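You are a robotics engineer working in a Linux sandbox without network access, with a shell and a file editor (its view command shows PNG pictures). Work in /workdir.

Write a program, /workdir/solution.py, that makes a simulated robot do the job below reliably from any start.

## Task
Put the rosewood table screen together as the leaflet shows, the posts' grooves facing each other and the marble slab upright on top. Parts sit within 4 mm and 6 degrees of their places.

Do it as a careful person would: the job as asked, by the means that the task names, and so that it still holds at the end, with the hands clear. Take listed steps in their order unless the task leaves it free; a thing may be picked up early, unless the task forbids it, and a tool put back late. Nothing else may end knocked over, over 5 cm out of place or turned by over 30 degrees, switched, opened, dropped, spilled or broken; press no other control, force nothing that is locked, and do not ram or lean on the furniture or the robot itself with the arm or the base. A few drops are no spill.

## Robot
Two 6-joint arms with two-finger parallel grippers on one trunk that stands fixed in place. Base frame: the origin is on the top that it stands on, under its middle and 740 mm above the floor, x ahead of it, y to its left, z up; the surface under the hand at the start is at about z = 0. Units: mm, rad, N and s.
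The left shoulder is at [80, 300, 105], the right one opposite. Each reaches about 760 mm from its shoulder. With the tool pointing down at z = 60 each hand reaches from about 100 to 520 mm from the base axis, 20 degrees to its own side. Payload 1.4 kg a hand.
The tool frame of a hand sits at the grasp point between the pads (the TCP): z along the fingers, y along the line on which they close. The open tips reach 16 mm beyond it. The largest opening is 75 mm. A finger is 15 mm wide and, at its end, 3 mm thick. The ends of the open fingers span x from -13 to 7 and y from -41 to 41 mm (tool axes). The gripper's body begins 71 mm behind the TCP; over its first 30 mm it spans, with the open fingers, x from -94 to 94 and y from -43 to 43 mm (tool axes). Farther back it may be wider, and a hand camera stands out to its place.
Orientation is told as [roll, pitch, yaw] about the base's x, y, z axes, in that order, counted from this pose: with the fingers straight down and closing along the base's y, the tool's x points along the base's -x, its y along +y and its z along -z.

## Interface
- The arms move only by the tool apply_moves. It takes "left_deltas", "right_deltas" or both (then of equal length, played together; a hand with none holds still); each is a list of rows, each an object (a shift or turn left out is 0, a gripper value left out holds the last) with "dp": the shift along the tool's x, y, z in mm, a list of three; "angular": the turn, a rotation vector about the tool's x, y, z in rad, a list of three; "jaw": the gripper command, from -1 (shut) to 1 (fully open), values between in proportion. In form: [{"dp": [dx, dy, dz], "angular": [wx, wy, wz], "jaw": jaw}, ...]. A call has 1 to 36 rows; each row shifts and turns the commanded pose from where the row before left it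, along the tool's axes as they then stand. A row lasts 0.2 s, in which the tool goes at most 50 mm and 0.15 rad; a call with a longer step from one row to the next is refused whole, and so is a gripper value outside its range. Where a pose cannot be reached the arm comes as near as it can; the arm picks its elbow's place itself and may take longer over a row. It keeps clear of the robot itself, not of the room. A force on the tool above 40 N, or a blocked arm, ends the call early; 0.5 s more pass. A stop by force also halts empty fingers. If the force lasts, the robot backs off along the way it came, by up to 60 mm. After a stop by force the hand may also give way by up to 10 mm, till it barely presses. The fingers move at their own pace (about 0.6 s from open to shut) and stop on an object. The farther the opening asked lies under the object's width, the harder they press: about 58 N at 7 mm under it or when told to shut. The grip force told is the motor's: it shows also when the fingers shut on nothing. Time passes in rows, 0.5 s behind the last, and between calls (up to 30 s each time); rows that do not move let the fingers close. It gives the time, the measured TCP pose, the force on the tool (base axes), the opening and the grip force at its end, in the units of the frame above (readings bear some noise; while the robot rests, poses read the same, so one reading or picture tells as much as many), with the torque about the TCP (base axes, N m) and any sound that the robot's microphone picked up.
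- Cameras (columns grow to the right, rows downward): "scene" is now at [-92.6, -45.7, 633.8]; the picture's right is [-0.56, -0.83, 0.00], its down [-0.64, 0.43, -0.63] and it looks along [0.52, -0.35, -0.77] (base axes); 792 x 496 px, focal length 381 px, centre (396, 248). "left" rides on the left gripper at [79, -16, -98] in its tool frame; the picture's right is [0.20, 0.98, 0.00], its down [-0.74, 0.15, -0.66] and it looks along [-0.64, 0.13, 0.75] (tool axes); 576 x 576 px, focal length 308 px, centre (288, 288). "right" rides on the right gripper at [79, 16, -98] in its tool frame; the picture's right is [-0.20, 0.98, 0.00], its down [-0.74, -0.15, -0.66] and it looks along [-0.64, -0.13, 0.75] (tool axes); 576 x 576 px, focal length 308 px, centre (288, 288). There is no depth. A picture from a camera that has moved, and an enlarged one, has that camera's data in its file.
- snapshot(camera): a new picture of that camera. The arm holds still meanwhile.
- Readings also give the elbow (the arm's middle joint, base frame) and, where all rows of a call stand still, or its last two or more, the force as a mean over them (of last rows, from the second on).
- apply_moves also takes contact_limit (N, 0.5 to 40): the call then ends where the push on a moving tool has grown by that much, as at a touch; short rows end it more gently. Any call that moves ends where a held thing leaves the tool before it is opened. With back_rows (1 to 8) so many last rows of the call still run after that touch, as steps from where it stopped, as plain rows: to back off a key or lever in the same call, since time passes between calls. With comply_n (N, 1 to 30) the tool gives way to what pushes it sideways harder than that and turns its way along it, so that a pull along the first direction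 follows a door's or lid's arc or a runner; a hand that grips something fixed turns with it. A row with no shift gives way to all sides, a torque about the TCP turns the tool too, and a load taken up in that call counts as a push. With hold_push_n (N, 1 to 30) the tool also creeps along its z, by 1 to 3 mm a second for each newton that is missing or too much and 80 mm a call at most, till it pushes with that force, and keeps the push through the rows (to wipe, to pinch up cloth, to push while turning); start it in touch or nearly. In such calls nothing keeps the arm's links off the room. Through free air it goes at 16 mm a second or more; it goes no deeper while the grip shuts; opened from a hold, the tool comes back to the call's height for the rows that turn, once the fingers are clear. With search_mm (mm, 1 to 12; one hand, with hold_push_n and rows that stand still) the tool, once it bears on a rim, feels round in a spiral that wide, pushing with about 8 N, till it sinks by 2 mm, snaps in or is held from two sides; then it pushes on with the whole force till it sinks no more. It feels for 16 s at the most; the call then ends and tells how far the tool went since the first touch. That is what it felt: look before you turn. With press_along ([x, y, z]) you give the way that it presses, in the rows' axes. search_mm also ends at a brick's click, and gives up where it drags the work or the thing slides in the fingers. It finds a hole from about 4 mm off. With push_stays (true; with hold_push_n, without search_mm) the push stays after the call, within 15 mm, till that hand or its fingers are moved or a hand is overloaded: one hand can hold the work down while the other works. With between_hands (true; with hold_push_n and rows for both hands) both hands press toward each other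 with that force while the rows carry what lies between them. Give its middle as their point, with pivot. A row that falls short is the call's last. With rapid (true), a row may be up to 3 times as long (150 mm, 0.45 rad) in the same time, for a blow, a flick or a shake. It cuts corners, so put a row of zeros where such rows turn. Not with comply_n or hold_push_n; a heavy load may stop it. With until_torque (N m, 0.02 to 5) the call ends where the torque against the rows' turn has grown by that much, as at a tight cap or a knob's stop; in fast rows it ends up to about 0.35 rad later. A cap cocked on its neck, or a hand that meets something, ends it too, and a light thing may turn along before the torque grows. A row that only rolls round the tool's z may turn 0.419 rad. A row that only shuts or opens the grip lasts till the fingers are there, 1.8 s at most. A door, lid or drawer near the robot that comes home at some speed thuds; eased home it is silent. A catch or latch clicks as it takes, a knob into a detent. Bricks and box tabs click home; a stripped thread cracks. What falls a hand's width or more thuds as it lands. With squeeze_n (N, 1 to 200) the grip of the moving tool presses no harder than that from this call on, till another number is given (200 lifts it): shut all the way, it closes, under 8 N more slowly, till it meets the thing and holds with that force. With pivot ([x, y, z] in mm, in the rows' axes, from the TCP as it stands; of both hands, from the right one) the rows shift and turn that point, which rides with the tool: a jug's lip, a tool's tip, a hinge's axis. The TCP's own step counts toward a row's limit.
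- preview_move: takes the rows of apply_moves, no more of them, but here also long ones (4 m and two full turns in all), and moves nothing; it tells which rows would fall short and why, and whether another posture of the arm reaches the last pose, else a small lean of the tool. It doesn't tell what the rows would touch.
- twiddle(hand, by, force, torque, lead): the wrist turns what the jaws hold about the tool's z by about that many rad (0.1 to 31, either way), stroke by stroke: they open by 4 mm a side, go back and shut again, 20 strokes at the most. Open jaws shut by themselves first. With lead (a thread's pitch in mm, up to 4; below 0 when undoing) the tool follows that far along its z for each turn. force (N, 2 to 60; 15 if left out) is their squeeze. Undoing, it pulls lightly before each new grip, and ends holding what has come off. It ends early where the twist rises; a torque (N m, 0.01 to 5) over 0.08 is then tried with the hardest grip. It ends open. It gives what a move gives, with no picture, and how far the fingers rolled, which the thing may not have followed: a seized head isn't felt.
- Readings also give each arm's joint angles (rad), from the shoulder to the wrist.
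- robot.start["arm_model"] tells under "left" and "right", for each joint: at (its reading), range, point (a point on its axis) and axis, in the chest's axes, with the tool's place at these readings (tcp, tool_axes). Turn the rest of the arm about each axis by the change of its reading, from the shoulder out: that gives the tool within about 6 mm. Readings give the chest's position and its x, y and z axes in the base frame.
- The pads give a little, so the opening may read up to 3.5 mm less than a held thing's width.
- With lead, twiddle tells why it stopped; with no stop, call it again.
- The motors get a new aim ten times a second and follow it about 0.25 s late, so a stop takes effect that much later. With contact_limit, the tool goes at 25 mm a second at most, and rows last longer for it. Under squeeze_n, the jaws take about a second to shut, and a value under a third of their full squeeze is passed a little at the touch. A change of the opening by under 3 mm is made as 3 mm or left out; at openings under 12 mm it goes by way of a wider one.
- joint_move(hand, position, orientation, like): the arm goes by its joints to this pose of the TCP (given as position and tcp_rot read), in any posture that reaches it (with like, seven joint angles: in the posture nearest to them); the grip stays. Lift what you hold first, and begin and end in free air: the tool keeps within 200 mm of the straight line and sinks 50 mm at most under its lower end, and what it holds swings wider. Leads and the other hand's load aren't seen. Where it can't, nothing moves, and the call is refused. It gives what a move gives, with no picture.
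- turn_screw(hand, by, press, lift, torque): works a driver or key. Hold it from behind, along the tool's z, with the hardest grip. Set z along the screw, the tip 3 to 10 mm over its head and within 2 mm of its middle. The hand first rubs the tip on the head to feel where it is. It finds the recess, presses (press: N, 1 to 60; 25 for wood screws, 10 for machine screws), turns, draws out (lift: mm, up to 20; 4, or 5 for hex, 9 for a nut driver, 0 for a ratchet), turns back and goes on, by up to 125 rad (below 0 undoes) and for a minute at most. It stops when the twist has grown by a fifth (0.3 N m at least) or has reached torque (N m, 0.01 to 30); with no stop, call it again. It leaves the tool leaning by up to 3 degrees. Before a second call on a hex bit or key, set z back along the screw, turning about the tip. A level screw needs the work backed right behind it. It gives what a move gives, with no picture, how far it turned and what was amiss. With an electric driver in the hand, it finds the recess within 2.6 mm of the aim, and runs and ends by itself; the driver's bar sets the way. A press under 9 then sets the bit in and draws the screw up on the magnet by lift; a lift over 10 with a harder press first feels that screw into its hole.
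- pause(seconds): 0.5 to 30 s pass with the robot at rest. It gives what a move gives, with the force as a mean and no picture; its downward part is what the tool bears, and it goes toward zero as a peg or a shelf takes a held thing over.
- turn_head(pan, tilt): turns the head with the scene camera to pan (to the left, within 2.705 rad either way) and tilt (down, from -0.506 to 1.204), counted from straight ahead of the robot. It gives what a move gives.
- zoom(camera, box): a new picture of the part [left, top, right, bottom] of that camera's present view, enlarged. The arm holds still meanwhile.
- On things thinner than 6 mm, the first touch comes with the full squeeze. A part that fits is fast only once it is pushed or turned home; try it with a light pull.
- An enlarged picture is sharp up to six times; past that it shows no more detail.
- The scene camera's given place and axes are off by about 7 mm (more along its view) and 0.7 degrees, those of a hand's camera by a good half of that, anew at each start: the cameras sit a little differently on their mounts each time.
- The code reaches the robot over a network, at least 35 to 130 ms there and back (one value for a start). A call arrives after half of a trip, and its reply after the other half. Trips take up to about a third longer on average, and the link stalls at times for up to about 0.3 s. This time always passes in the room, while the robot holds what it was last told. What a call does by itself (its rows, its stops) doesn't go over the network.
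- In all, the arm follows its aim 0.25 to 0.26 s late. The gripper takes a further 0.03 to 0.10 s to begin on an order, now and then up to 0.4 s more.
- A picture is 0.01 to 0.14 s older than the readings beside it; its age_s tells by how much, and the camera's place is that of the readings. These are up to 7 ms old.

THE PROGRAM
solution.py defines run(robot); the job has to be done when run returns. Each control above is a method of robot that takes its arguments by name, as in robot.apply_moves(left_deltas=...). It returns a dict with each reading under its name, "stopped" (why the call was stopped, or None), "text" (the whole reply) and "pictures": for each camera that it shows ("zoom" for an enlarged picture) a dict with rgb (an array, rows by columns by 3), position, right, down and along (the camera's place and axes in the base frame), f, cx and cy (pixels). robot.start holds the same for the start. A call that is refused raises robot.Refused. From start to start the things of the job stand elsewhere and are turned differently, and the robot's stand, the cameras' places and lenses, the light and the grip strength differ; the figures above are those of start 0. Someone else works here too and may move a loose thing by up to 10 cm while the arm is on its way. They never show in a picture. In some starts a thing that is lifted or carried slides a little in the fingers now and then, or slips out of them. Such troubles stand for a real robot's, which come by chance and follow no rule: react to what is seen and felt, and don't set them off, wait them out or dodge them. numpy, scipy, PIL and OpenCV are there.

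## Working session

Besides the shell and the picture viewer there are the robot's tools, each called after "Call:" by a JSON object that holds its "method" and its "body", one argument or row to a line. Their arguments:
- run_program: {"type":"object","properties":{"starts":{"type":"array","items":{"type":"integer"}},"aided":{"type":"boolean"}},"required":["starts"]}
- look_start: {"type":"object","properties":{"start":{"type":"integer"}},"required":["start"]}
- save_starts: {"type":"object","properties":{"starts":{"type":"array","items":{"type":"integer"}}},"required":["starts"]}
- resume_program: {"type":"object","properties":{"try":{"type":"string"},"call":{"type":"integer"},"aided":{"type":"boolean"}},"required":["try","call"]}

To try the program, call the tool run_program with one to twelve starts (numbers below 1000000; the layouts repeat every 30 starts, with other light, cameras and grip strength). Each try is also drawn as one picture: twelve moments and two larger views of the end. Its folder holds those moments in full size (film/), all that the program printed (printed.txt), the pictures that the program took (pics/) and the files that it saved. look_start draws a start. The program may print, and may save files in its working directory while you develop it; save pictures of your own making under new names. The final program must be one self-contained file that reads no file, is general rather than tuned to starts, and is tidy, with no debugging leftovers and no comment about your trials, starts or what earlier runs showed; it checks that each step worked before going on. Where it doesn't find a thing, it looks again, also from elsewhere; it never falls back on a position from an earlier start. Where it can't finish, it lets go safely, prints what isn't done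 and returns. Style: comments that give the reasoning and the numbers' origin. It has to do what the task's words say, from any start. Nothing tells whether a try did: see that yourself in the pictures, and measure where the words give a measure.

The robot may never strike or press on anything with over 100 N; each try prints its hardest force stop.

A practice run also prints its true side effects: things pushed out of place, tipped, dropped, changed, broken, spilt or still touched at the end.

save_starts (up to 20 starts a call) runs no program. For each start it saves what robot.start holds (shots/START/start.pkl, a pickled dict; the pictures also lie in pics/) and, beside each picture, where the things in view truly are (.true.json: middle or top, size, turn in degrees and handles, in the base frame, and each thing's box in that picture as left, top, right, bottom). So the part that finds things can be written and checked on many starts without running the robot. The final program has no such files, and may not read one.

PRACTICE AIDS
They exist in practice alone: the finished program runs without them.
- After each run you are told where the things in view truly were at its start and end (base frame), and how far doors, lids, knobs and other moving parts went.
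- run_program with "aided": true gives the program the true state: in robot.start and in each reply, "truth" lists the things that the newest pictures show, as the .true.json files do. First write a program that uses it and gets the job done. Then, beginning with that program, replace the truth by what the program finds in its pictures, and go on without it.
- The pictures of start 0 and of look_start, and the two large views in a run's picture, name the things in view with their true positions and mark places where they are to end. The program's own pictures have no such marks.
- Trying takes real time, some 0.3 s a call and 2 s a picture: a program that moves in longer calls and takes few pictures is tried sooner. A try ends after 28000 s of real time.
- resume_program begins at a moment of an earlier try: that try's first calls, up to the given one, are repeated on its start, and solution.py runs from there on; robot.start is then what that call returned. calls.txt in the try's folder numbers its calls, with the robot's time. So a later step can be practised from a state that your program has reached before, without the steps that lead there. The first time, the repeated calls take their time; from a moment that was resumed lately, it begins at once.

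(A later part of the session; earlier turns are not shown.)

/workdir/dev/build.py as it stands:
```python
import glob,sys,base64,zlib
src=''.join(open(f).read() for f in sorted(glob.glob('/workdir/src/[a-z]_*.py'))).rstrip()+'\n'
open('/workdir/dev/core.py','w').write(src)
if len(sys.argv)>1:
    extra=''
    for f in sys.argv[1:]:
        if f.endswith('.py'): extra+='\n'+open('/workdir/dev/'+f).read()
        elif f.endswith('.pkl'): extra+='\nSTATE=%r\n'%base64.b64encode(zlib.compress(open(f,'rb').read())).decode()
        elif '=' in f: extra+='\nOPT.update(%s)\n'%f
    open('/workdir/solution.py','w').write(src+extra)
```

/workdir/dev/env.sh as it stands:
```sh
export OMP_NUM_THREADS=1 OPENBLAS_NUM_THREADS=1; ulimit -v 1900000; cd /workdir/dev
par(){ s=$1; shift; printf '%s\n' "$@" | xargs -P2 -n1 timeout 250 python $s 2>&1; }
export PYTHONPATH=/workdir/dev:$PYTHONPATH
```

Call:
{"method": "run_program", "body": {
  "starts": [170,171,172,173,174,175,176,177,178,179]
}}

```text
start 170: the program ran to its end; ended at 1063 s after 635 calls; force stops 0; side effects: none; picture: runs/061_start170/film.png
truly, at the start (base frame, mm): screen stand middle [357.0, -204.0, 14.0], turned 91.0 degrees; grooved post middle [162.0, -416.0, 9.0], turned 76.0 degrees; grooved post middle [250.0, -424.0, 9.0], turned 67.0 degrees; carved bracket middle [310.0, 91.0, 46.0], turned 169.0 degrees; carved bracket middle [302.0, 52.0, 46.0], turned 169.0 degrees; carved bracket middle [295.0, 12.0, 46.0], turned 169.0 degrees; carved bracket middle [287.0, -27.0, 46.0], turned 169.0 degrees; carved panel middle [345.0, 23.0, 25.0], turned -101.0 degrees; cross rail middle [414.0, -426.0, 8.0], turned -99.0 degrees; marble slab middle [391.0, 14.0, 89.0], turned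 -101.0 degrees; small block middle [378.0, 275.0, 11.0], turned 10.0 degrees; large cap block middle [413.0, 360.0, 18.0], turned -82.0 degrees; small block middle [388.0, 210.0, 11.0], turned -76.0 degrees; small block middle [306.0, 307.0, 11.0], turned -87.0 degrees; small block middle [306.0, 239.0, 11.0], turned -99.0 degrees; small block middle [306.0, 375.0, 11.0], turned -6.0 degrees
truly, at the end (base frame, mm): screen stand middle [322.0, -201.0, 14.0], turned -15.0 degrees; grooved post middle [247.0, -180.0, 82.0], turned -15.0 degrees; grooved post middle [398.0, -221.0, 82.0], turned 165.0 degrees; carved bracket middle [405.0, -193.0, 53.0], turned 75.0 degrees; carved bracket middle [255.0, -152.0, 53.0], turned 75.0 degrees; carved bracket middle [239.0, -208.0, 53.0], turned -105.0 degrees; carved panel middle [322.0, -201.0, 47.0], turned 165.0 degrees; cross rail middle [323.0, -201.0, 74.0], turned -15.0 degrees; marble slab middle [323.0, -201.0, 164.0], turned 165.0 degrees; small block middle [306.0, 375.0, 11.0], turned -6.0 degrees; small block middle [238.0, 375.0, 11.0], turned -83.0 degrees; small block middle [306.0, 307.0, 11.0], turned -87.0 degrees; small block middle [238.0, 307.0, 11.0], turned 5.0 degrees; column plinth middle [328.0, 500.0, 69.0], turned -90.0 degrees; large cap block middle [413.0, 360.0, 18.0], turned -82.0 degrees; small block middle [306.0, 239.0, 11.0], turned -99.0 degrees
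c585 The slab does not go home.
c635 The screen is put together.
sdr> sdr> p1r p2r> p2r p2r b1r* b2r b3l b3l b4l* plr rlr sbr**********
end calls 635 pics 208 real 1576s sim 1062s

start 171: the program ran to its end; ended at 1182 s after 743 calls; force stops 0; side effects: none; picture: runs/061_start171/film.png
truly, at the start (base frame, mm): screen stand middle [215.0, -174.0, 14.0], turned -116.0 degrees; grooved post middle [148.0, -417.0, 9.0], turned 81.0 degrees; grooved post middle [213.0, -396.0, 9.0], turned 86.0 degrees; carved bracket middle [255.0, 139.0, 46.0], turned 148.0 degrees; carved bracket middle [234.0, 105.0, 46.0], turned 148.0 degrees; carved bracket middle [212.0, 71.0, 46.0], turned 148.0 degrees; carved bracket middle [191.0, 38.0, 46.0], turned 148.0 degrees; carved panel middle [264.0, 63.0, 25.0], turned -122.0 degrees; cross rail middle [388.0, -161.0, 8.0], turned 84.0 degrees; marble slab middle [302.0, 38.0, 89.0], turned -122.0 degrees; small block middle [338.0, 260.0, 11.0], turned -76.0 degrees; small block middle [328.0, 325.0, 11.0], turned 10.0 degrees; leaflet middle [539.0, -264.0, 133.0], turned -84.0 degrees; large cap block middle [363.0, 410.0, 18.0], turned -82.0 degrees; small block middle [256.0, 289.0, 11.0], turned -99.0 degrees; small block middle [256.0, 357.0, 11.0], turned -87.0 degrees
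truly, at the end (base frame, mm): screen stand middle [297.0, -181.0, 14.0], turned 179.0 degrees; grooved post middle [219.0, -179.0, 82.0], turned -1.0 degrees; grooved post middle [376.0, -181.0, 82.0], turned 179.0 degrees; carved bracket middle [219.0, -209.0, 53.0], turned -91.0 degrees; carved bracket middle [220.0, -150.0, 53.0], turned 89.0 degrees; carved bracket middle [376.0, -152.0, 53.0], turned 89.0 degrees; carved panel middle [297.0, -180.0, 47.0], turned 179.0 degrees; cross rail middle [297.0, -180.0, 74.0], turned -1.0 degrees; marble slab middle [296.0, -180.0, 164.0], turned 179.0 degrees; small block middle [256.0, 357.0, 11.0], turned -87.0 degrees; small block middle [256.0, 425.0, 11.0], turned -6.0 degrees; large cap block middle [363.0, 410.0, 18.0], turned -82.0 degrees; small block middle [328.0, 325.0, 11.0], turned 10.0 degrees; small block middle [256.0, 289.0, 11.0], turned -99.0 degrees; small block middle [188.0, 357.0, 11.0], turned 5.0 degrees; small block middle [188.0, 425.0, 11.0], turned -83.0 degrees
c99 Trouble: the right arm was stopped in row 10 (right hand): the held thing left the tool; the commanded pose is now the measured one.
c193 Trouble: the post2 is not where it was.
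c197 Trouble: the post2 is not where it was.
c201 Trouble: the post2 is not where it was.
c201 Trouble: the post2 can be put nowhere.
notches scene post2 [0.94, 0.14, 0.1, 0.18]
c525 The bracket4 does not go home.
c743 The screen is put together.
rlr> rlr> sdr> sdr> p1r p2r> p2r> p2r p2r b1r b2l b2l b3l> b3r b4l> b4r plr rlr sbr
end calls 743 pics 216 real 1613s sim 1182s

start 172: the program ran to its end; ended at 864 s after 539 calls; force stops 0; side effects: none; picture: runs/061_start172/film.png
truly, at the start (base frame, mm): screen stand middle [273.0, -291.0, 14.0], turned 169.0 degrees; grooved post middle [197.0, -535.0, 9.0], turned 91.0 degrees; grooved post middle [347.0, -566.0, 9.0], turned 104.0 degrees; carved bracket middle [204.0, -13.0, 46.0], turned 180.0 degrees; carved bracket middle [204.0, -53.0, 46.0], turned 180.0 degrees; carved bracket middle [203.0, -93.0, 46.0], turned 180.0 degrees; carved bracket middle [203.0, -133.0, 46.0], turned 180.0 degrees; carved panel middle [252.0, -73.0, 25.0], turned -90.0 degrees; cross rail middle [11.0, -490.0, 8.0], turned 98.0 degrees; marble slab middle [298.0, -73.0, 89.0], turned -90.0 degrees; large cap block middle [413.0, 260.0, 18.0], turned -82.0 degrees; small block middle [306.0, 275.0, 11.0], turned -6.0 degrees; column plinth middle [328.0, 400.0, 69.0], turned -90.0 degrees; small block middle [378.0, 175.0, 11.0], turned 10.0 degrees; small block middle [306.0, 207.0, 11.0], turned -87.0 degrees; small block middle [238.0, 275.0, 11.0], turned -83.0 degrees
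truly, at the end (base frame, mm): screen stand middle [318.0, -383.0, 14.0], turned -167.0 degrees; grooved post middle [395.0, -366.0, 82.0], turned -167.0 degrees; grooved post middle [242.0, -400.0, 82.0], turned 12.0 degrees; carved bracket middle [249.0, -428.0, 53.0], turned -77.0 degrees; carved bracket middle [388.0, -338.0, 53.0], turned 103.0 degrees; carved bracket middle [236.0, -372.0, 53.0], turned 103.0 degrees; carved panel middle [318.0, -383.0, 47.0], turned -167.0 degrees; cross rail middle [318.0, -383.0, 74.0], turned -167.0 degrees; marble slab middle [319.0, -383.0, 164.0], turned -167.0 degrees; column plinth middle [328.0, 400.0, 69.0], turned -90.0 degrees; small block middle [306.0, 275.0, 11.0], turned -6.0 degrees; small block middle [238.0, 275.0, 11.0], turned -83.0 degrees; large cap block middle [413.0, 260.0, 18.0], turned -82.0 degrees; small block middle [306.0, 207.0, 11.0], turned -87.0 degrees; small block middle [238.0, 207.0, 11.0], turned 5.0 degrees; small block middle [378.0, 175.0, 11.0], turned 10.0 degrees
c539 The screen is put together.
sdr> sdr> p2r* p1r> p1r p1r b1r b2r b4r b3r plr rlr sbr
end calls 539 pics 161 real 1271s sim 864s

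start 173: the program ran to its end; ended at 920 s after 555 calls; force stops 0; side effects: none; picture: runs/061_start173/film.png
truly, at the start (base frame, mm): screen stand middle [286.0, -218.0, 14.0], turned 25.0 degrees; grooved post middle [160.0, -456.0, 9.0], turned 105.0 degrees; carved bracket middle [339.0, 86.0, 46.0], turned 151.0 degrees; carved bracket middle [320.0, 51.0, 46.0], turned 151.0 degrees; carved bracket middle [300.0, 16.0, 46.0], turned 151.0 degrees; carved bracket middle [281.0, -19.0, 46.0], turned 151.0 degrees; carved panel middle [352.0, 11.0, 25.0], turned -119.0 degrees; cross rail middle [455.0, -483.0, 8.0], turned -50.0 degrees; marble slab middle [392.0, -12.0, 89.0], turned -119.0 degrees; small block middle [378.0, 275.0, 11.0], turned 10.0 degrees; large cap block middle [413.0, 360.0, 18.0], turned -82.0 degrees; small block middle [388.0, 210.0, 11.0], turned -76.0 degrees; small block middle [306.0, 307.0, 11.0], turned -87.0 degrees; small block middle [306.0, 239.0, 11.0], turned -99.0 degrees; small block middle [306.0, 375.0, 11.0], turned -6.0 degrees; small block middle [238.0, 307.0, 11.0], turned 5.0 degrees
truly, at the end (base frame, mm): screen stand middle [319.0, -192.0, 14.0], turned -15.0 degrees; grooved post middle [244.0, -171.0, 82.0], turned -15.0 degrees; grooved post middle [395.0, -211.0, 82.0], turned 165.0 degrees; carved bracket middle [402.0, -183.0, 53.0], turned 75.0 degrees; carved bracket middle [252.0, -144.0, 53.0], turned 74.0 degrees; carved bracket middle [237.0, -200.0, 53.0], turned -105.0 degrees; carved bracket middle [387.0, -240.0, 53.0], turned -105.0 degrees; carved panel middle [319.0, -191.0, 47.0], turned 165.0 degrees; cross rail middle [319.0, -191.0, 74.0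], turned -15.0 degrees; marble slab middle [319.0, -191.0, 164.0], turned 166.0 degrees; small block middle [306.0, 375.0, 11.0], turned -6.0 degrees; small block middle [238.0, 375.0, 11.0], turned -83.0 degrees; small block middle [306.0, 307.0, 11.0], turned -87.0 degrees; small block middle [238.0, 307.0, 11.0], turned 5.0 degrees; column plinth middle [328.0, 500.0, 69.0], turned -90.0 degrees; large cap block middle [413.0, 360.0, 18.0], turned -82.0 degrees
c555 The screen is put together.
sdr> sdr> p1r p2r> p2r p2r b1r b2r b3l b3l* b4l> b4r plr rlr sbr
end calls 555 pics 157 real 1305s sim 919s

start 174: the program ran to its end; ended at 1047 s after 615 calls; force stops 0; side effects: none; picture: runs/061_start174/film.png
truly, at the start (base frame, mm): screen stand middle [243.0, -223.0, 14.0], turned -96.0 degrees; grooved post middle [140.0, -411.0, 9.0], turned 103.0 degrees; grooved post middle [258.0, -441.0, 9.0], turned 104.0 degrees; carved bracket middle [247.0, 62.0, 46.0], turned -162.0 degrees; carved bracket middle [260.0, 24.0, 46.0], turned -162.0 degrees; carved bracket middle [272.0, -14.0, 46.0], turned -162.0 degrees; carved bracket middle [284.0, -52.0, 46.0], turned -162.0 degrees; carved panel middle [312.0, 19.0, 25.0], turned -72.0 degrees; cross rail middle [379.0, -343.0, 8.0], turned 91.0 degrees; marble slab middle [355.0, 34.0, 89.0], turned -72.0 degrees; small block middle [378.0, 275.0, 11.0], turned 10.0 degrees; large cap block middle [413.0, 360.0, 18.0], turned -82.0 degrees; small block middle [388.0, 210.0, 11.0], turned -76.0 degrees; small block middle [306.0, 307.0, 11.0], turned -87.0 degrees; small block middle [306.0, 239.0, 11.0], turned -99.0 degrees; small block middle [306.0, 375.0, 11.0], turned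 -6.0 degrees
truly, at the end (base frame, mm): screen stand middle [341.0, -180.0, 14.0], turned 178.0 degrees; grooved post middle [262.0, -178.0, 82.0], turned -2.0 degrees; grooved post middle [419.0, -182.0, 82.0], turned 178.0 degrees; carved bracket middle [420.0, -153.0, 53.0], turned 89.0 degrees; carved bracket middle [264.0, -148.0, 53.0], turned 87.0 degrees; carved bracket middle [263.0, -206.0, 53.0], turned -92.0 degrees; carved panel middle [342.0, -180.0, 47.0], turned 178.0 degrees; cross rail middle [341.0, -180.0, 74.0], turned -2.0 degrees; marble slab middle [340.0, -180.0, 164.0], turned 178.0 degrees; small block middle [306.0, 375.0, 11.0], turned -6.0 degrees; small block middle [238.0, 375.0, 11.0], turned -83.0 degrees; small block middle [306.0, 307.0, 11.0], turned -87.0 degrees; small block middle [238.0, 307.0, 11.0], turned 5.0 degrees; column plinth middle [328.0, 500.0, 69.0], turned -90.0 degrees; large cap block middle [413.0, 360.0, 18.0], turned -82.0 degrees; small block middle [306.0, 239.0, 11.0], turned -99.0 degrees
c391 Trouble: the left arm is held back.
c615 The screen is put together.
sdr> sdr> p1r p1r p2r> p2r p2r b1r b2r b3l b3l* b4l***** plr rlr sbr sbr
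end calls 615 pics 175 real 1449s sim 1047s

start 175: the program ran to its end; ended at 930 s after 592 calls; force stops 0; side effects: none; picture: runs/061_start175/film.png
truly, at the start (base frame, mm): screen stand middle [185.0, -125.0, 14.0], turned 8.0 degrees; grooved post middle [293.0, -397.0, 9.0], turned 103.0 degrees; grooved post middle [214.0, -405.0, 9.0], turned 87.0 degrees; carved bracket middle [205.0, 150.0, 46.0], turned -165.0 degrees; carved bracket middle [215.0, 111.0, 46.0], turned -165.0 degrees; carved bracket middle [226.0, 73.0, 46.0], turned -165.0 degrees; carved bracket middle [236.0, 34.0, 46.0], turned -165.0 degrees; carved panel middle [267.0, 104.0, 25.0], turned -75.0 degrees; cross rail middle [262.0, -261.0, 8.0], turned 4.0 degrees; marble slab middle [312.0, 116.0, 89.0], turned -75.0 degrees; small block middle [338.0, 260.0, 11.0], turned -76.0 degrees; small block middle [328.0, 325.0, 11.0], turned 10.0 degrees; large cap block middle [363.0, 410.0, 18.0], turned -82.0 degrees; leaflet middle [472.0, -251.0, 133.0], turned -96.0 degrees; small block middle [256.0, 289.0, 11.0], turned -99.0 degrees; small block middle [256.0, 357.0, 11.0], turned -87.0 degrees
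truly, at the end (base frame, mm): screen stand middle [218.0, -91.0, 14.0], turned 15.0 degrees; grooved post middle [294.0, -71.0, 82.0], turned -166.0 degrees; grooved post middle [141.0, -111.0, 82.0], turned 15.0 degrees; carved bracket middle [136.0, -83.0, 53.0], turned 105.0 degrees; carved bracket middle [286.0, -44.0, 53.0], turned 104.0 degrees; carved bracket middle [150.0, -139.0, 53.0], turned -75.0 degrees; carved panel middle [219.0, -91.0, 47.0], turned -165.0 degrees; cross rail middle [218.0, -91.0, 74.0], turned 15.0 degrees; marble slab middle [216.0, -92.0, 164.0], turned -165.0 degrees; small block middle [256.0, 357.0, 11.0], turned -87.0 degrees; small block middle [256.0, 425.0, 11.0], turned -6.0 degrees; small block middle [328.0, 325.0, 11.0], turned 10.0 degrees; large cap block middle [363.0, 410.0, 18.0], turned -82.0 degrees; small block middle [256.0, 289.0, 11.0], turned -99.0 degrees; small block middle [188.0, 357.0, 11.0], turned 5.0 degrees; small block middle [188.0, 425.0, 11.0], turned -83.0 degrees
SHORT 426 ["right hand out of reach, approached as far as the arm can: row 1 (row 1: the arm would meet the robot's body; short by 3.0 mm and 0.0 rad)"]
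SHORT 427 ["right hand out of reach, approached as far as the arm can: row 1 (row 1: the arm would meet the robot's body; short by 16.0 mm and 0.017 rad)"]
c427 Trouble: the hand does not get to the rail.
SHORT 449 ["right hand out of reach, approached as far as the arm can: row 1 (row 1: the arm would meet the robot's body; short by 6.0 mm and 0.017 rad)"]
c449 Trouble: the right arm is held back.
SHORT 471 ["right hand out of reach, approached as far as the arm can: row 1 (row 1: the arm would meet the robot's body; short by 3.0 mm and 0.0 rad)"]
SHORT 472 ["right hand out of reach, approached as far as the arm can: row 1 (row 1: the arm would meet the robot's body; short by 17.0 mm and 0.0 rad)"]
c472 Trouble: the hand does not get to the rail.
c592 The screen is put together.
sdr> sdr> p1r p2r> p2r p2r b1r b2r b3l b3l b4l* plr rlr rlr rlr rlr sbr
end calls 592 pics 170 real 1308s sim 930s

start 176: the program ran to its end; ended at 1057 s after 665 calls; force stops 0; side effects: none; picture: runs/061_start176/film.png
truly, at the start (base frame, mm): screen stand middle [186.0, -96.0, 14.0], turned -163.0 degrees; grooved post middle [161.0, -315.0, 9.0], turned 67.0 degrees; grooved post middle [301.0, -298.0, 9.0], turned 97.0 degrees; carved bracket middle [204.0, 213.0, 46.0], turned 164.0 degrees; carved bracket middle [193.0, 175.0, 46.0], turned 164.0 degrees; carved bracket middle [182.0, 136.0, 46.0], turned 164.0 degrees; carved bracket middle [171.0, 98.0, 46.0], turned 164.0 degrees; carved panel middle [233.0, 142.0, 25.0], turned -106.0 degrees; cross rail middle [353.0, -109.0, 8.0], turned -76.0 degrees; marble slab middle [278.0, 129.0, 89.0], turned -106.0 degrees; small block middle [338.0, 360.0, 11.0], turned -76.0 degrees; small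 block middle [328.0, 425.0, 11.0], turned 10.0 degrees; leaflet middle [538.0, -167.0, 133.0], turned -91.0 degrees; small block middle [256.0, 389.0, 11.0], turned -99.0 degrees; large cap block middle [363.0, 510.0, 18.0], turned -82.0 degrees; slotted holder middle [230.0, 143.0, 11.0], turned -106.0 degrees
truly, at the end (base frame, mm): screen stand middle [235.0, -125.0, 14.0], turned -166.0 degrees; grooved post middle [159.0, -144.0, 82.0], turned 14.0 degrees; grooved post middle [311.0, -107.0, 82.0], turned -166.0 degrees; carved bracket middle [166.0, -172.0, 53.0], turned -76.0 degrees; carved bracket middle [304.0, -79.0, 53.0], turned 103.0 degrees; carved bracket middle [152.0, -115.0, 53.0], turned 104.0 degrees; carved panel middle [234.0, -125.0, 47.0], turned -166.0 degrees; cross rail middle [235.0, -125.0, 74.0], turned -166.0 degrees; marble slab middle [236.0, -125.0, 164.0], turned -166.0 degrees; small block middle [256.0, 389.0, 11.0], turned -99.0 degrees; small block middle [338.0, 360.0, 11.0], turned -76.0 degrees; small block middle [328.0, 425.0, 11.0], turned 10.0 degrees; small block middle [256.0, 457.0, 11.0], turned -87.0 degrees; small block middle [188.0, 389.0, 11.0], turned -102.0 degrees; small block middle [188.0, 457.0, 11.0], turned 5.0 degrees; large cap block middle [363.0, 510.0, 18.0], turned -82.0 degrees
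c665 The screen is put together.
sdr> sdr> p1r p2r> p2r p2r b1l b1l** b2l> b2r* b3l> b3r b4l> b4r plr rlr> rlr sbr
end calls 665 pics 187 real 1491s sim 1057s

start 177: the program ran to its end; ended at 1226 s after 683 calls; force stops 0; side effects: none; picture: runs/061_start177/film.png
truly, at the start (base frame, mm): screen stand middle [281.0, 94.0, 14.0], turned -144.0 degrees; grooved post middle [77.0, 142.0, 9.0], turned 41.0 degrees; grooved post middle [86.0, -35.0, 9.0], turned 33.0 degrees; carved bracket middle [323.0, 468.0, 46.0], turned 157.0 degrees; carved bracket middle [308.0, 431.0, 46.0], turned 157.0 degrees; carved bracket middle [293.0, 394.0, 46.0], turned 157.0 degrees; carved bracket middle [277.0, 357.0, 46.0], turned 157.0 degrees; carved panel middle [345.0, 394.0, 25.0], turned -113.0 degrees; cross rail middle [167.0, -97.0, 8.0], turned -106.0 degrees; marble slab middle [387.0, 376.0, 89.0], turned -113.0 degrees; slotted holder middle [341.0, 396.0, 11.0], turned -113.0 degrees; leaflet middle [499.0, -37.0, 133.0], turned -131.0 degrees; small block middle [549.0, 496.0, 11.0], turned -147.0 degrees; small block middle [598.0, 544.0, 11.0], turned -40.0 degrees; small block middle [598.0, 448.0, 11.0], turned -144.0 degrees
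truly, at the end (base frame, mm): screen stand middle [216.0, 92.0, 14.0], turned -64.0 degrees; grooved post middle [180.0, 162.0, 82.0], turned -64.0 degrees; grooved post middle [251.0, 22.0, 82.0], turned 117.0 degrees; carved bracket middle [225.0, 9.0, 53.0], turned -154.0 degrees; carved bracket middle [155.0, 149.0, 53.0], turned -154.0 degrees; carved panel middle [216.0, 92.0, 47.0], turned 117.0 degrees; cross rail middle [215.0, 92.0, 74.0], turned -63.0 degrees; marble slab middle [215.0, 92.0, 164.0], turned 117.0 degrees; slotted holder middle [341.0, 395.0, 11.0], turned -113.0 degrees; leaflet middle [499.0, -37.0, 133.0], turned -131.0 degrees
c392 Trouble: a pose is out of reach of the left arm.
c683 The screen is put together.
sdl> sdl> p1l> p1r p1r* p2l> p2r p2r b4l b3l* b2l**** b1l> b1l pll rll sbl sbl
end calls 683 pics 194 real 1697s sim 1226s

start 178: the program ran to its end; ended at 1050 s after 666 calls; force stops 0; side effects: none; picture: runs/061_start178/film.png
truly, at the start (base frame, mm): screen stand middle [367.0, -204.0, 14.0], turned -67.0 degrees; grooved post middle [141.0, -373.0, 9.0], turned 85.0 degrees; grooved post middle [226.0, -451.0, 9.0], turned 68.0 degrees; carved bracket middle [170.0, 69.0, 46.0], turned -164.0 degrees; carved bracket middle [181.0, 31.0, 46.0], turned -164.0 degrees; carved bracket middle [192.0, -8.0, 46.0], turned -164.0 degrees; carved bracket middle [203.0, -46.0, 46.0], turned -164.0 degrees; carved panel middle [233.0, 25.0, 25.0], turned -74.0 degrees; cross rail middle [355.0, -430.0, 8.0], turned 94.0 degrees; marble slab middle [277.0, 37.0, 89.0], turned -74.0 degrees; small block middle [378.0, 275.0, 11.0], turned 10.0 degrees; large cap block middle [413.0, 360.0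, 18.0], turned -82.0 degrees; small block middle [388.0, 210.0, 11.0], turned -76.0 degrees; small block middle [306.0, 307.0, 11.0], turned -87.0 degrees; small block middle [306.0, 239.0, 11.0], turned -99.0 degrees; small block middle [306.0, 375.0, 11.0], turned -6.0 degrees
truly, at the end (base frame, mm): screen stand middle [319.0, -162.0, 14.0], turned 1.0 degrees; grooved post middle [241.0, -163.0, 82.0], turned 1.0 degrees; grooved post middle [398.0, -160.0, 82.0], turned -179.0 degrees; carved bracket middle [397.0, -132.0, 53.0], turned 91.0 degrees; carved bracket middle [241.0, -134.0, 53.0], turned 91.0 degrees; carved bracket middle [242.0, -192.0, 53.0], turned -89.0 degrees; carved panel middle [320.0, -161.0, 47.0], turned -179.0 degrees; cross rail middle [319.0, -161.0, 74.0], turned -179.0 degrees; marble slab middle [320.0, -161.0, 164.0], turned -179.0 degrees; small block middle [306.0, 375.0, 11.0], turned -6.0 degrees; small block middle [306.0, 307.0, 11.0], turned -87.0 degrees; small block middle [238.0, 307.0, 11.0], turned 5.0 degrees; column plinth middle [328.0, 500.0, 69.0], turned -90.0 degrees; large cap block middle [413.0, 360.0, 18.0], turned -82.0 degrees; small block middle [306.0, 239.0, 11.0], turned -99.0 degrees; small block middle [238.0, 239.0, 11.0], turned -102.0 degrees
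c542 Trouble: the right arm was stopped in row 4 (right hand): the held thing left the tool; the commanded pose is now the measured one.
c666 The screen is put together.
sdr> sdr> p1r p1r p2r> p2r p2r b1r b2r b3r> b3r b4r> b4r plr rlr rlr** sbr**
end calls 666 pics 197 real 1462s sim 1050s

start 179: the program ran to its end; ended at 842 s after 553 calls; force stops 0; side effects: none; picture: runs/061_start179/film.png
truly, at the start (base frame, mm): screen stand middle [308.0, -342.0, 14.0], turned -162.0 degrees; grooved post middle [142.0, -475.0, 9.0], turned 113.0 degrees; grooved post middle [239.0, -540.0, 9.0], turned 92.0 degrees; carved bracket middle [184.0, -16.0, 46.0], turned -180.0 degrees; carved bracket middle [184.0, -56.0, 46.0], turned -180.0 degrees; carved bracket middle [184.0, -96.0, 46.0], turned -180.0 degrees; carved bracket middle [184.0, -136.0, 46.0], turned -180.0 degrees; carved panel middle [232.0, -76.0, 25.0], turned -90.0 degrees; cross rail middle [377.0, -576.0, 8.0], turned -60.0 degrees; marble slab middle [278.0, -76.0, 89.0], turned -90.0 degrees; large cap block middle [413.0, 260.0, 18.0], turned -82.0 degrees; small block middle [306.0, 275.0, 11.0], turned -6.0 degrees; column plinth middle [328.0, 400.0, 69.0], turned -90.0 degrees; small block middle [378.0, 175.0, 11.0], turned 10.0 degrees; small block middle [306.0, 207.0, 11.0], turned -87.0 degrees; leaflet middle [587.0, -289.0, 133.0], turned -93.0 degrees
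truly, at the end (base frame, mm): screen stand middle [308.0, -340.0, 14.0], turned -162.0 degrees; grooved post middle [234.0, -365.0, 82.0], turned 18.0 degrees; grooved post middle [383.0, -316.0, 82.0], turned -162.0 degrees; carved bracket middle [243.0, -392.0, 53.0], turned -71.0 degrees; carved bracket middle [225.0, -337.0, 53.0], turned 108.0 degrees; carved bracket middle [373.0, -289.0, 53.0], turned 109.0 degrees; carved panel middle [308.0, -340.0, 47.0], turned -162.0 degrees; cross rail middle [310.0, -340.0, 74.0], turned 18.0 degrees; marble slab middle [308.0, -341.0, 164.0], turned -162.0 degrees; column plinth middle [328.0, 400.0, 69.0], turned -90.0 degrees; small block middle [306.0, 275.0, 11.0], turned -6.0 degrees; small block middle [238.0, 275.0, 11.0], turned -83.0 degrees; large cap block middle [413.0, 260.0, 18.0], turned -82.0 degrees; small block middle [306.0, 207.0, 11.0], turned -87.0 degrees; small block middle [238.0, 207.0, 11.0], turned 5.0 degrees; small block middle [378.0, 175.0, 11.0], turned 10.0 degrees
c553 The screen is put together.
p1r> p1r> p1r p2r> p2r p2r b1r b2r b3r b4r plr rlr sbr
end calls 553 pics 172 real 1296s sim 842s
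```

```bash
cd /workdir/dev; . ./env.sh; diff -rq ../src src_bak17 && echo "src = bak17"; ls ../runs | tail -3; echo; ./lg 61_start171 170 204 "line to|settled|jaw" | grep -E "post2|##" | cut -c1-120; echo; ./lg 61_start177 378 400 "fit" | cut -c1-120
```

```text
src = bak17
061_start177
061_start178
061_start179

[179] ## c179 670s plan(1s) post2:r -> ([204.0, -318.0], 75) tilt 18 drop 0
[184] fit 71 c184 r post2 True 0.44/0.52 sh0.94 f 582 [0. 0.3 0.1 -0.4 -0. -0. ]
[186] fit 72 c186 r post2 True 0.41/0.48 sh0.86 f 545 [0. 0. -0.2 -0. -0. -0. ]
[192] fit 73 c192 r post2 False 0.12/0.13/0.18 sh0.53 f 481 [0. 0. 0. -0. 0. 0.]
[193] fit 74 c193 s post2 None 0.05/0.05/0.06 sh0.24 f 1836 [-0.1 0.1 -0.1 0.1 0. -0. ]
[193] ## c193 Trouble: the post2 is not where it was.
[196] fit 75 c196 r post2 False 0.13/0.13/0.14 sh0.53 f 480 [0. -0. -0.1 0.1 -0. 0.1]
[197] fit 76 c197 s post2 None 0.05/0.05/0.09 sh0.30 f 1836 [-0.1 0.3 -0. 0.1 0.1 -0. ]
[197] ## c197 Trouble: the post2 is not where it was.
[200] fit 77 c200 r post2 False 0.13/0.12/0.17 sh0.53 f 479 [0. -0. 0.1 -0. 0. 0. ]
[201] fit 78 c201 s post2 None 0.05/0.05/0.09 sh0.25 f 1826 [0.1 -0.2 0.4 -0.1 0. 0. ]
[201] ## c201 Trouble: the post2 is not where it was.
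[201] ## c201 Trouble: the post2 can be put nowhere.

[378] line to [279.8 38.1 83. ] miss [-0.4 -0.5 1.1] F [0.1 -0.1 0.7] w 7.4
[379] line to [279.8 38.1 83. ] miss [-0.6 0.7 0.6] F [0.3 0.2 0.1] w 7.4
[379] settled [-0.4 0.5 0.6] rot [0.3 -0.1 0.2] F [0.3 0.2 0.1]
[382] line to [276.8 35.8 83.1] miss [-0.8 0.4 -0.5] F [0.2 0.9 0.4] w 7.4
[383] line to [276.8 35.8 83.1] miss [0.8 -0.1 0.8] F [0.3 0.2 0.1] w 7.4
[383] settled [0.8 -0. 0.8] rot [-0.1 -0.1 -0.1] F [0.3 0.2 0.1]
[384] line to [276.8 35.8 69.6] miss [0.7 0.5 -6.5] F [1.7 0.4 4. ] w 7.4
[385] line to [276.8 35.8 76.2] miss [-2.3 -0.9 8.5] F [-3.5 1. -0.5] w 7.4
[385] ## rub 1.6 [0.8 0.9 -6.5] -> [-3. -1.8 2. ]
[386] line to [276.8 35.8 58.6] miss [-1. -0.3 -7.1] F [3.8 -0.7 5.9] w 7.4
[387] line to [276.8 35.8 65.7] miss [-0.8 -0.7 1.6] F [-3. 1.6 2.5] w 7.4
[387] ## rub 1.6 [-1.3 -0. -7.1] -> [-1.3 -0.9 -5.4]
[388] line to [276.8 35.8 64. ] miss [-0.5 -1.2 0.5] F [-2.3 1.5 3.3] w 7.4
[388] ## rub 2.4 [-1.3 -0.9 -5.4] -> [-0.7 -1.3 -5. ]
[389] line to [276.8 35.8 63.6] miss [-0.4 -1.3 -0.1] F [-2.7 2.9 3.8] w 7.4
[389] ## rub 3.2 [-0.7 -1.3 -5. ] -> [-0.4 -1.6 -5. ]
[390] line to [277.2 37.1 63.6] miss [-0.1 -0.2 -1. ] F [-2.4 1.1 0.4] w 7.4
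[391] jaw 20 -> 20.3
[392] line to [287. 42.3 80.3] miss [1.1 1. 1.4] F [-3.4 1.4 -0.5] w 20.3
[392] ## c392 Trouble: a pose is out of reach of the left arm.
[394] line to [295.5 45.1 132.4] miss [2.7 1.3 -0.3] F [-2.9 1.2 -0.6] w 20.3
[397] ## take stock
```

```bash
cd /workdir/dev; . ./env.sh; diff -r ../src src_bak17 && echo same; python build.py final; wc ../solution.py; grep -n "open(\|pickle\|truth\|np.load\|imread\|imwrite" ../solution.py | head; python -m py_compile ../solution.py && echo compiled; ls /workdir/runs | tail -15
```

```text
same
  3003  20287 161934 ../solution.py
2301:        # A fit that has come a long way may have stopped short of the truth; for a leaflet that will do.
compiled
057_start168
057_start169
058_start167
059_start168
060_start167
061_start170
061_start171
061_start172
061_start173
061_start174
061_start175
061_start176
061_start177
061_start178
061_start179
```

```bash
cd /workdir; sed -n 1,80p solution.py; grep -n "print(" solution.py
```

```text
"""Put the rosewood table screen together.

The leaflet's order is: stand, two posts, four brackets, panel, cross rail, marble slab.  Every
joint has about 0.5 mm of play and a chamfer of about 1.5 mm, while the arms' readings are off by
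up to 20 mm.  So the program
  - fits edge models of the parts to pictures, and feeds the fits to one Kalman filter that holds
    the poses of the parts together with the errors of the arms and cameras;
  - plans each step (arm, grasp, way) against a relief of the table, and shifts or turns the stand
    where the wrists could not reach a seat otherwise;
  - lets each part down by position alone: the arms are so soft that an aim a few millimetres
    below a touch presses with a few newtons;
  - looks at each result, and plans the next step from what it sees.

Units are mm, rad and N.  A pose is a 4 x 4 matrix; a twist is three shifts and a rotation vector.
"""
import contextlib
import functools
import itertools
from collections import namedtuple

import cv2
import numpy as np
from scipy.sparse.csgraph import dijkstra
from scipy.spatial import ConvexHull
from scipy.spatial.transform import Rotation

DEG = np.pi / 180
X, Y, Z = 0, 1, 2
UP = np.array([0.0, 0, 1])


class Trouble(Exception):
    """A step has gone wrong; what to do next has to be planned afresh."""


# ---------------------------------------------------------------------------------------------
# Rigid motions
# ---------------------------------------------------------------------------------------------

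def shift(x=0.0, y=0.0, z=0.0):
    """Pose of a pure shift; arrays give an array of poses."""
    place = np.stack(np.broadcast_arrays(x, y, z), -1)
    pose = np.tile(np.eye(4), place.shape[:-1] + (1, 1))
    pose[..., :3, 3] = place
    return pose


def turn(axis, angle):
    """Pose of a pure turn about a coordinate axis; an array gives an array of poses."""
    pose = np.tile(np.eye(4), np.shape(angle) + (1, 1))
    i, j = (axis + 1) % 3, (axis + 2) % 3
    pose[..., i, i] = pose[..., j, j] = np.cos(angle)
    pose[..., j, i] = np.sin(angle)
    pose[..., i, j] = -np.sin(angle)
    return pose


def make_pose(rotation, place=(0, 0, 0)):
    pose = np.eye(4)
    pose[:3, :3], pose[:3, 3] = rotation, place
    return pose


def twist(motion):
    return make_pose(cv2.Rodrigues(np.array(motion[3:], float))[0], motion[:3])


def untwist(pose):
    return np.r_[pose[:3, 3], Rotation.from_matrix(pose[:3, :3]).as_rotvec()]


def inverse(pose):
    return make_pose(pose[:3, :3].T, -pose[:3, :3].T @ pose[:3, 3])


def apply(pose, points):
    """The points moved by a pose, or by each of an array of poses."""
    return points @ np.swapaxes(pose[..., :3, :3], -1, -2) + pose[..., None, :3, 3]


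2869:                    print(f'The {move.name} does not go home.')
2873:                print(f'Trouble: {trouble}.')
2968:                print(f'Trouble: {trouble}.')
3002:        print(f'Trouble: {trouble}.')
3003:    print(f"Not done: {', '.join(job.undone())}." if job.undone() else 'The screen is put together.')
```

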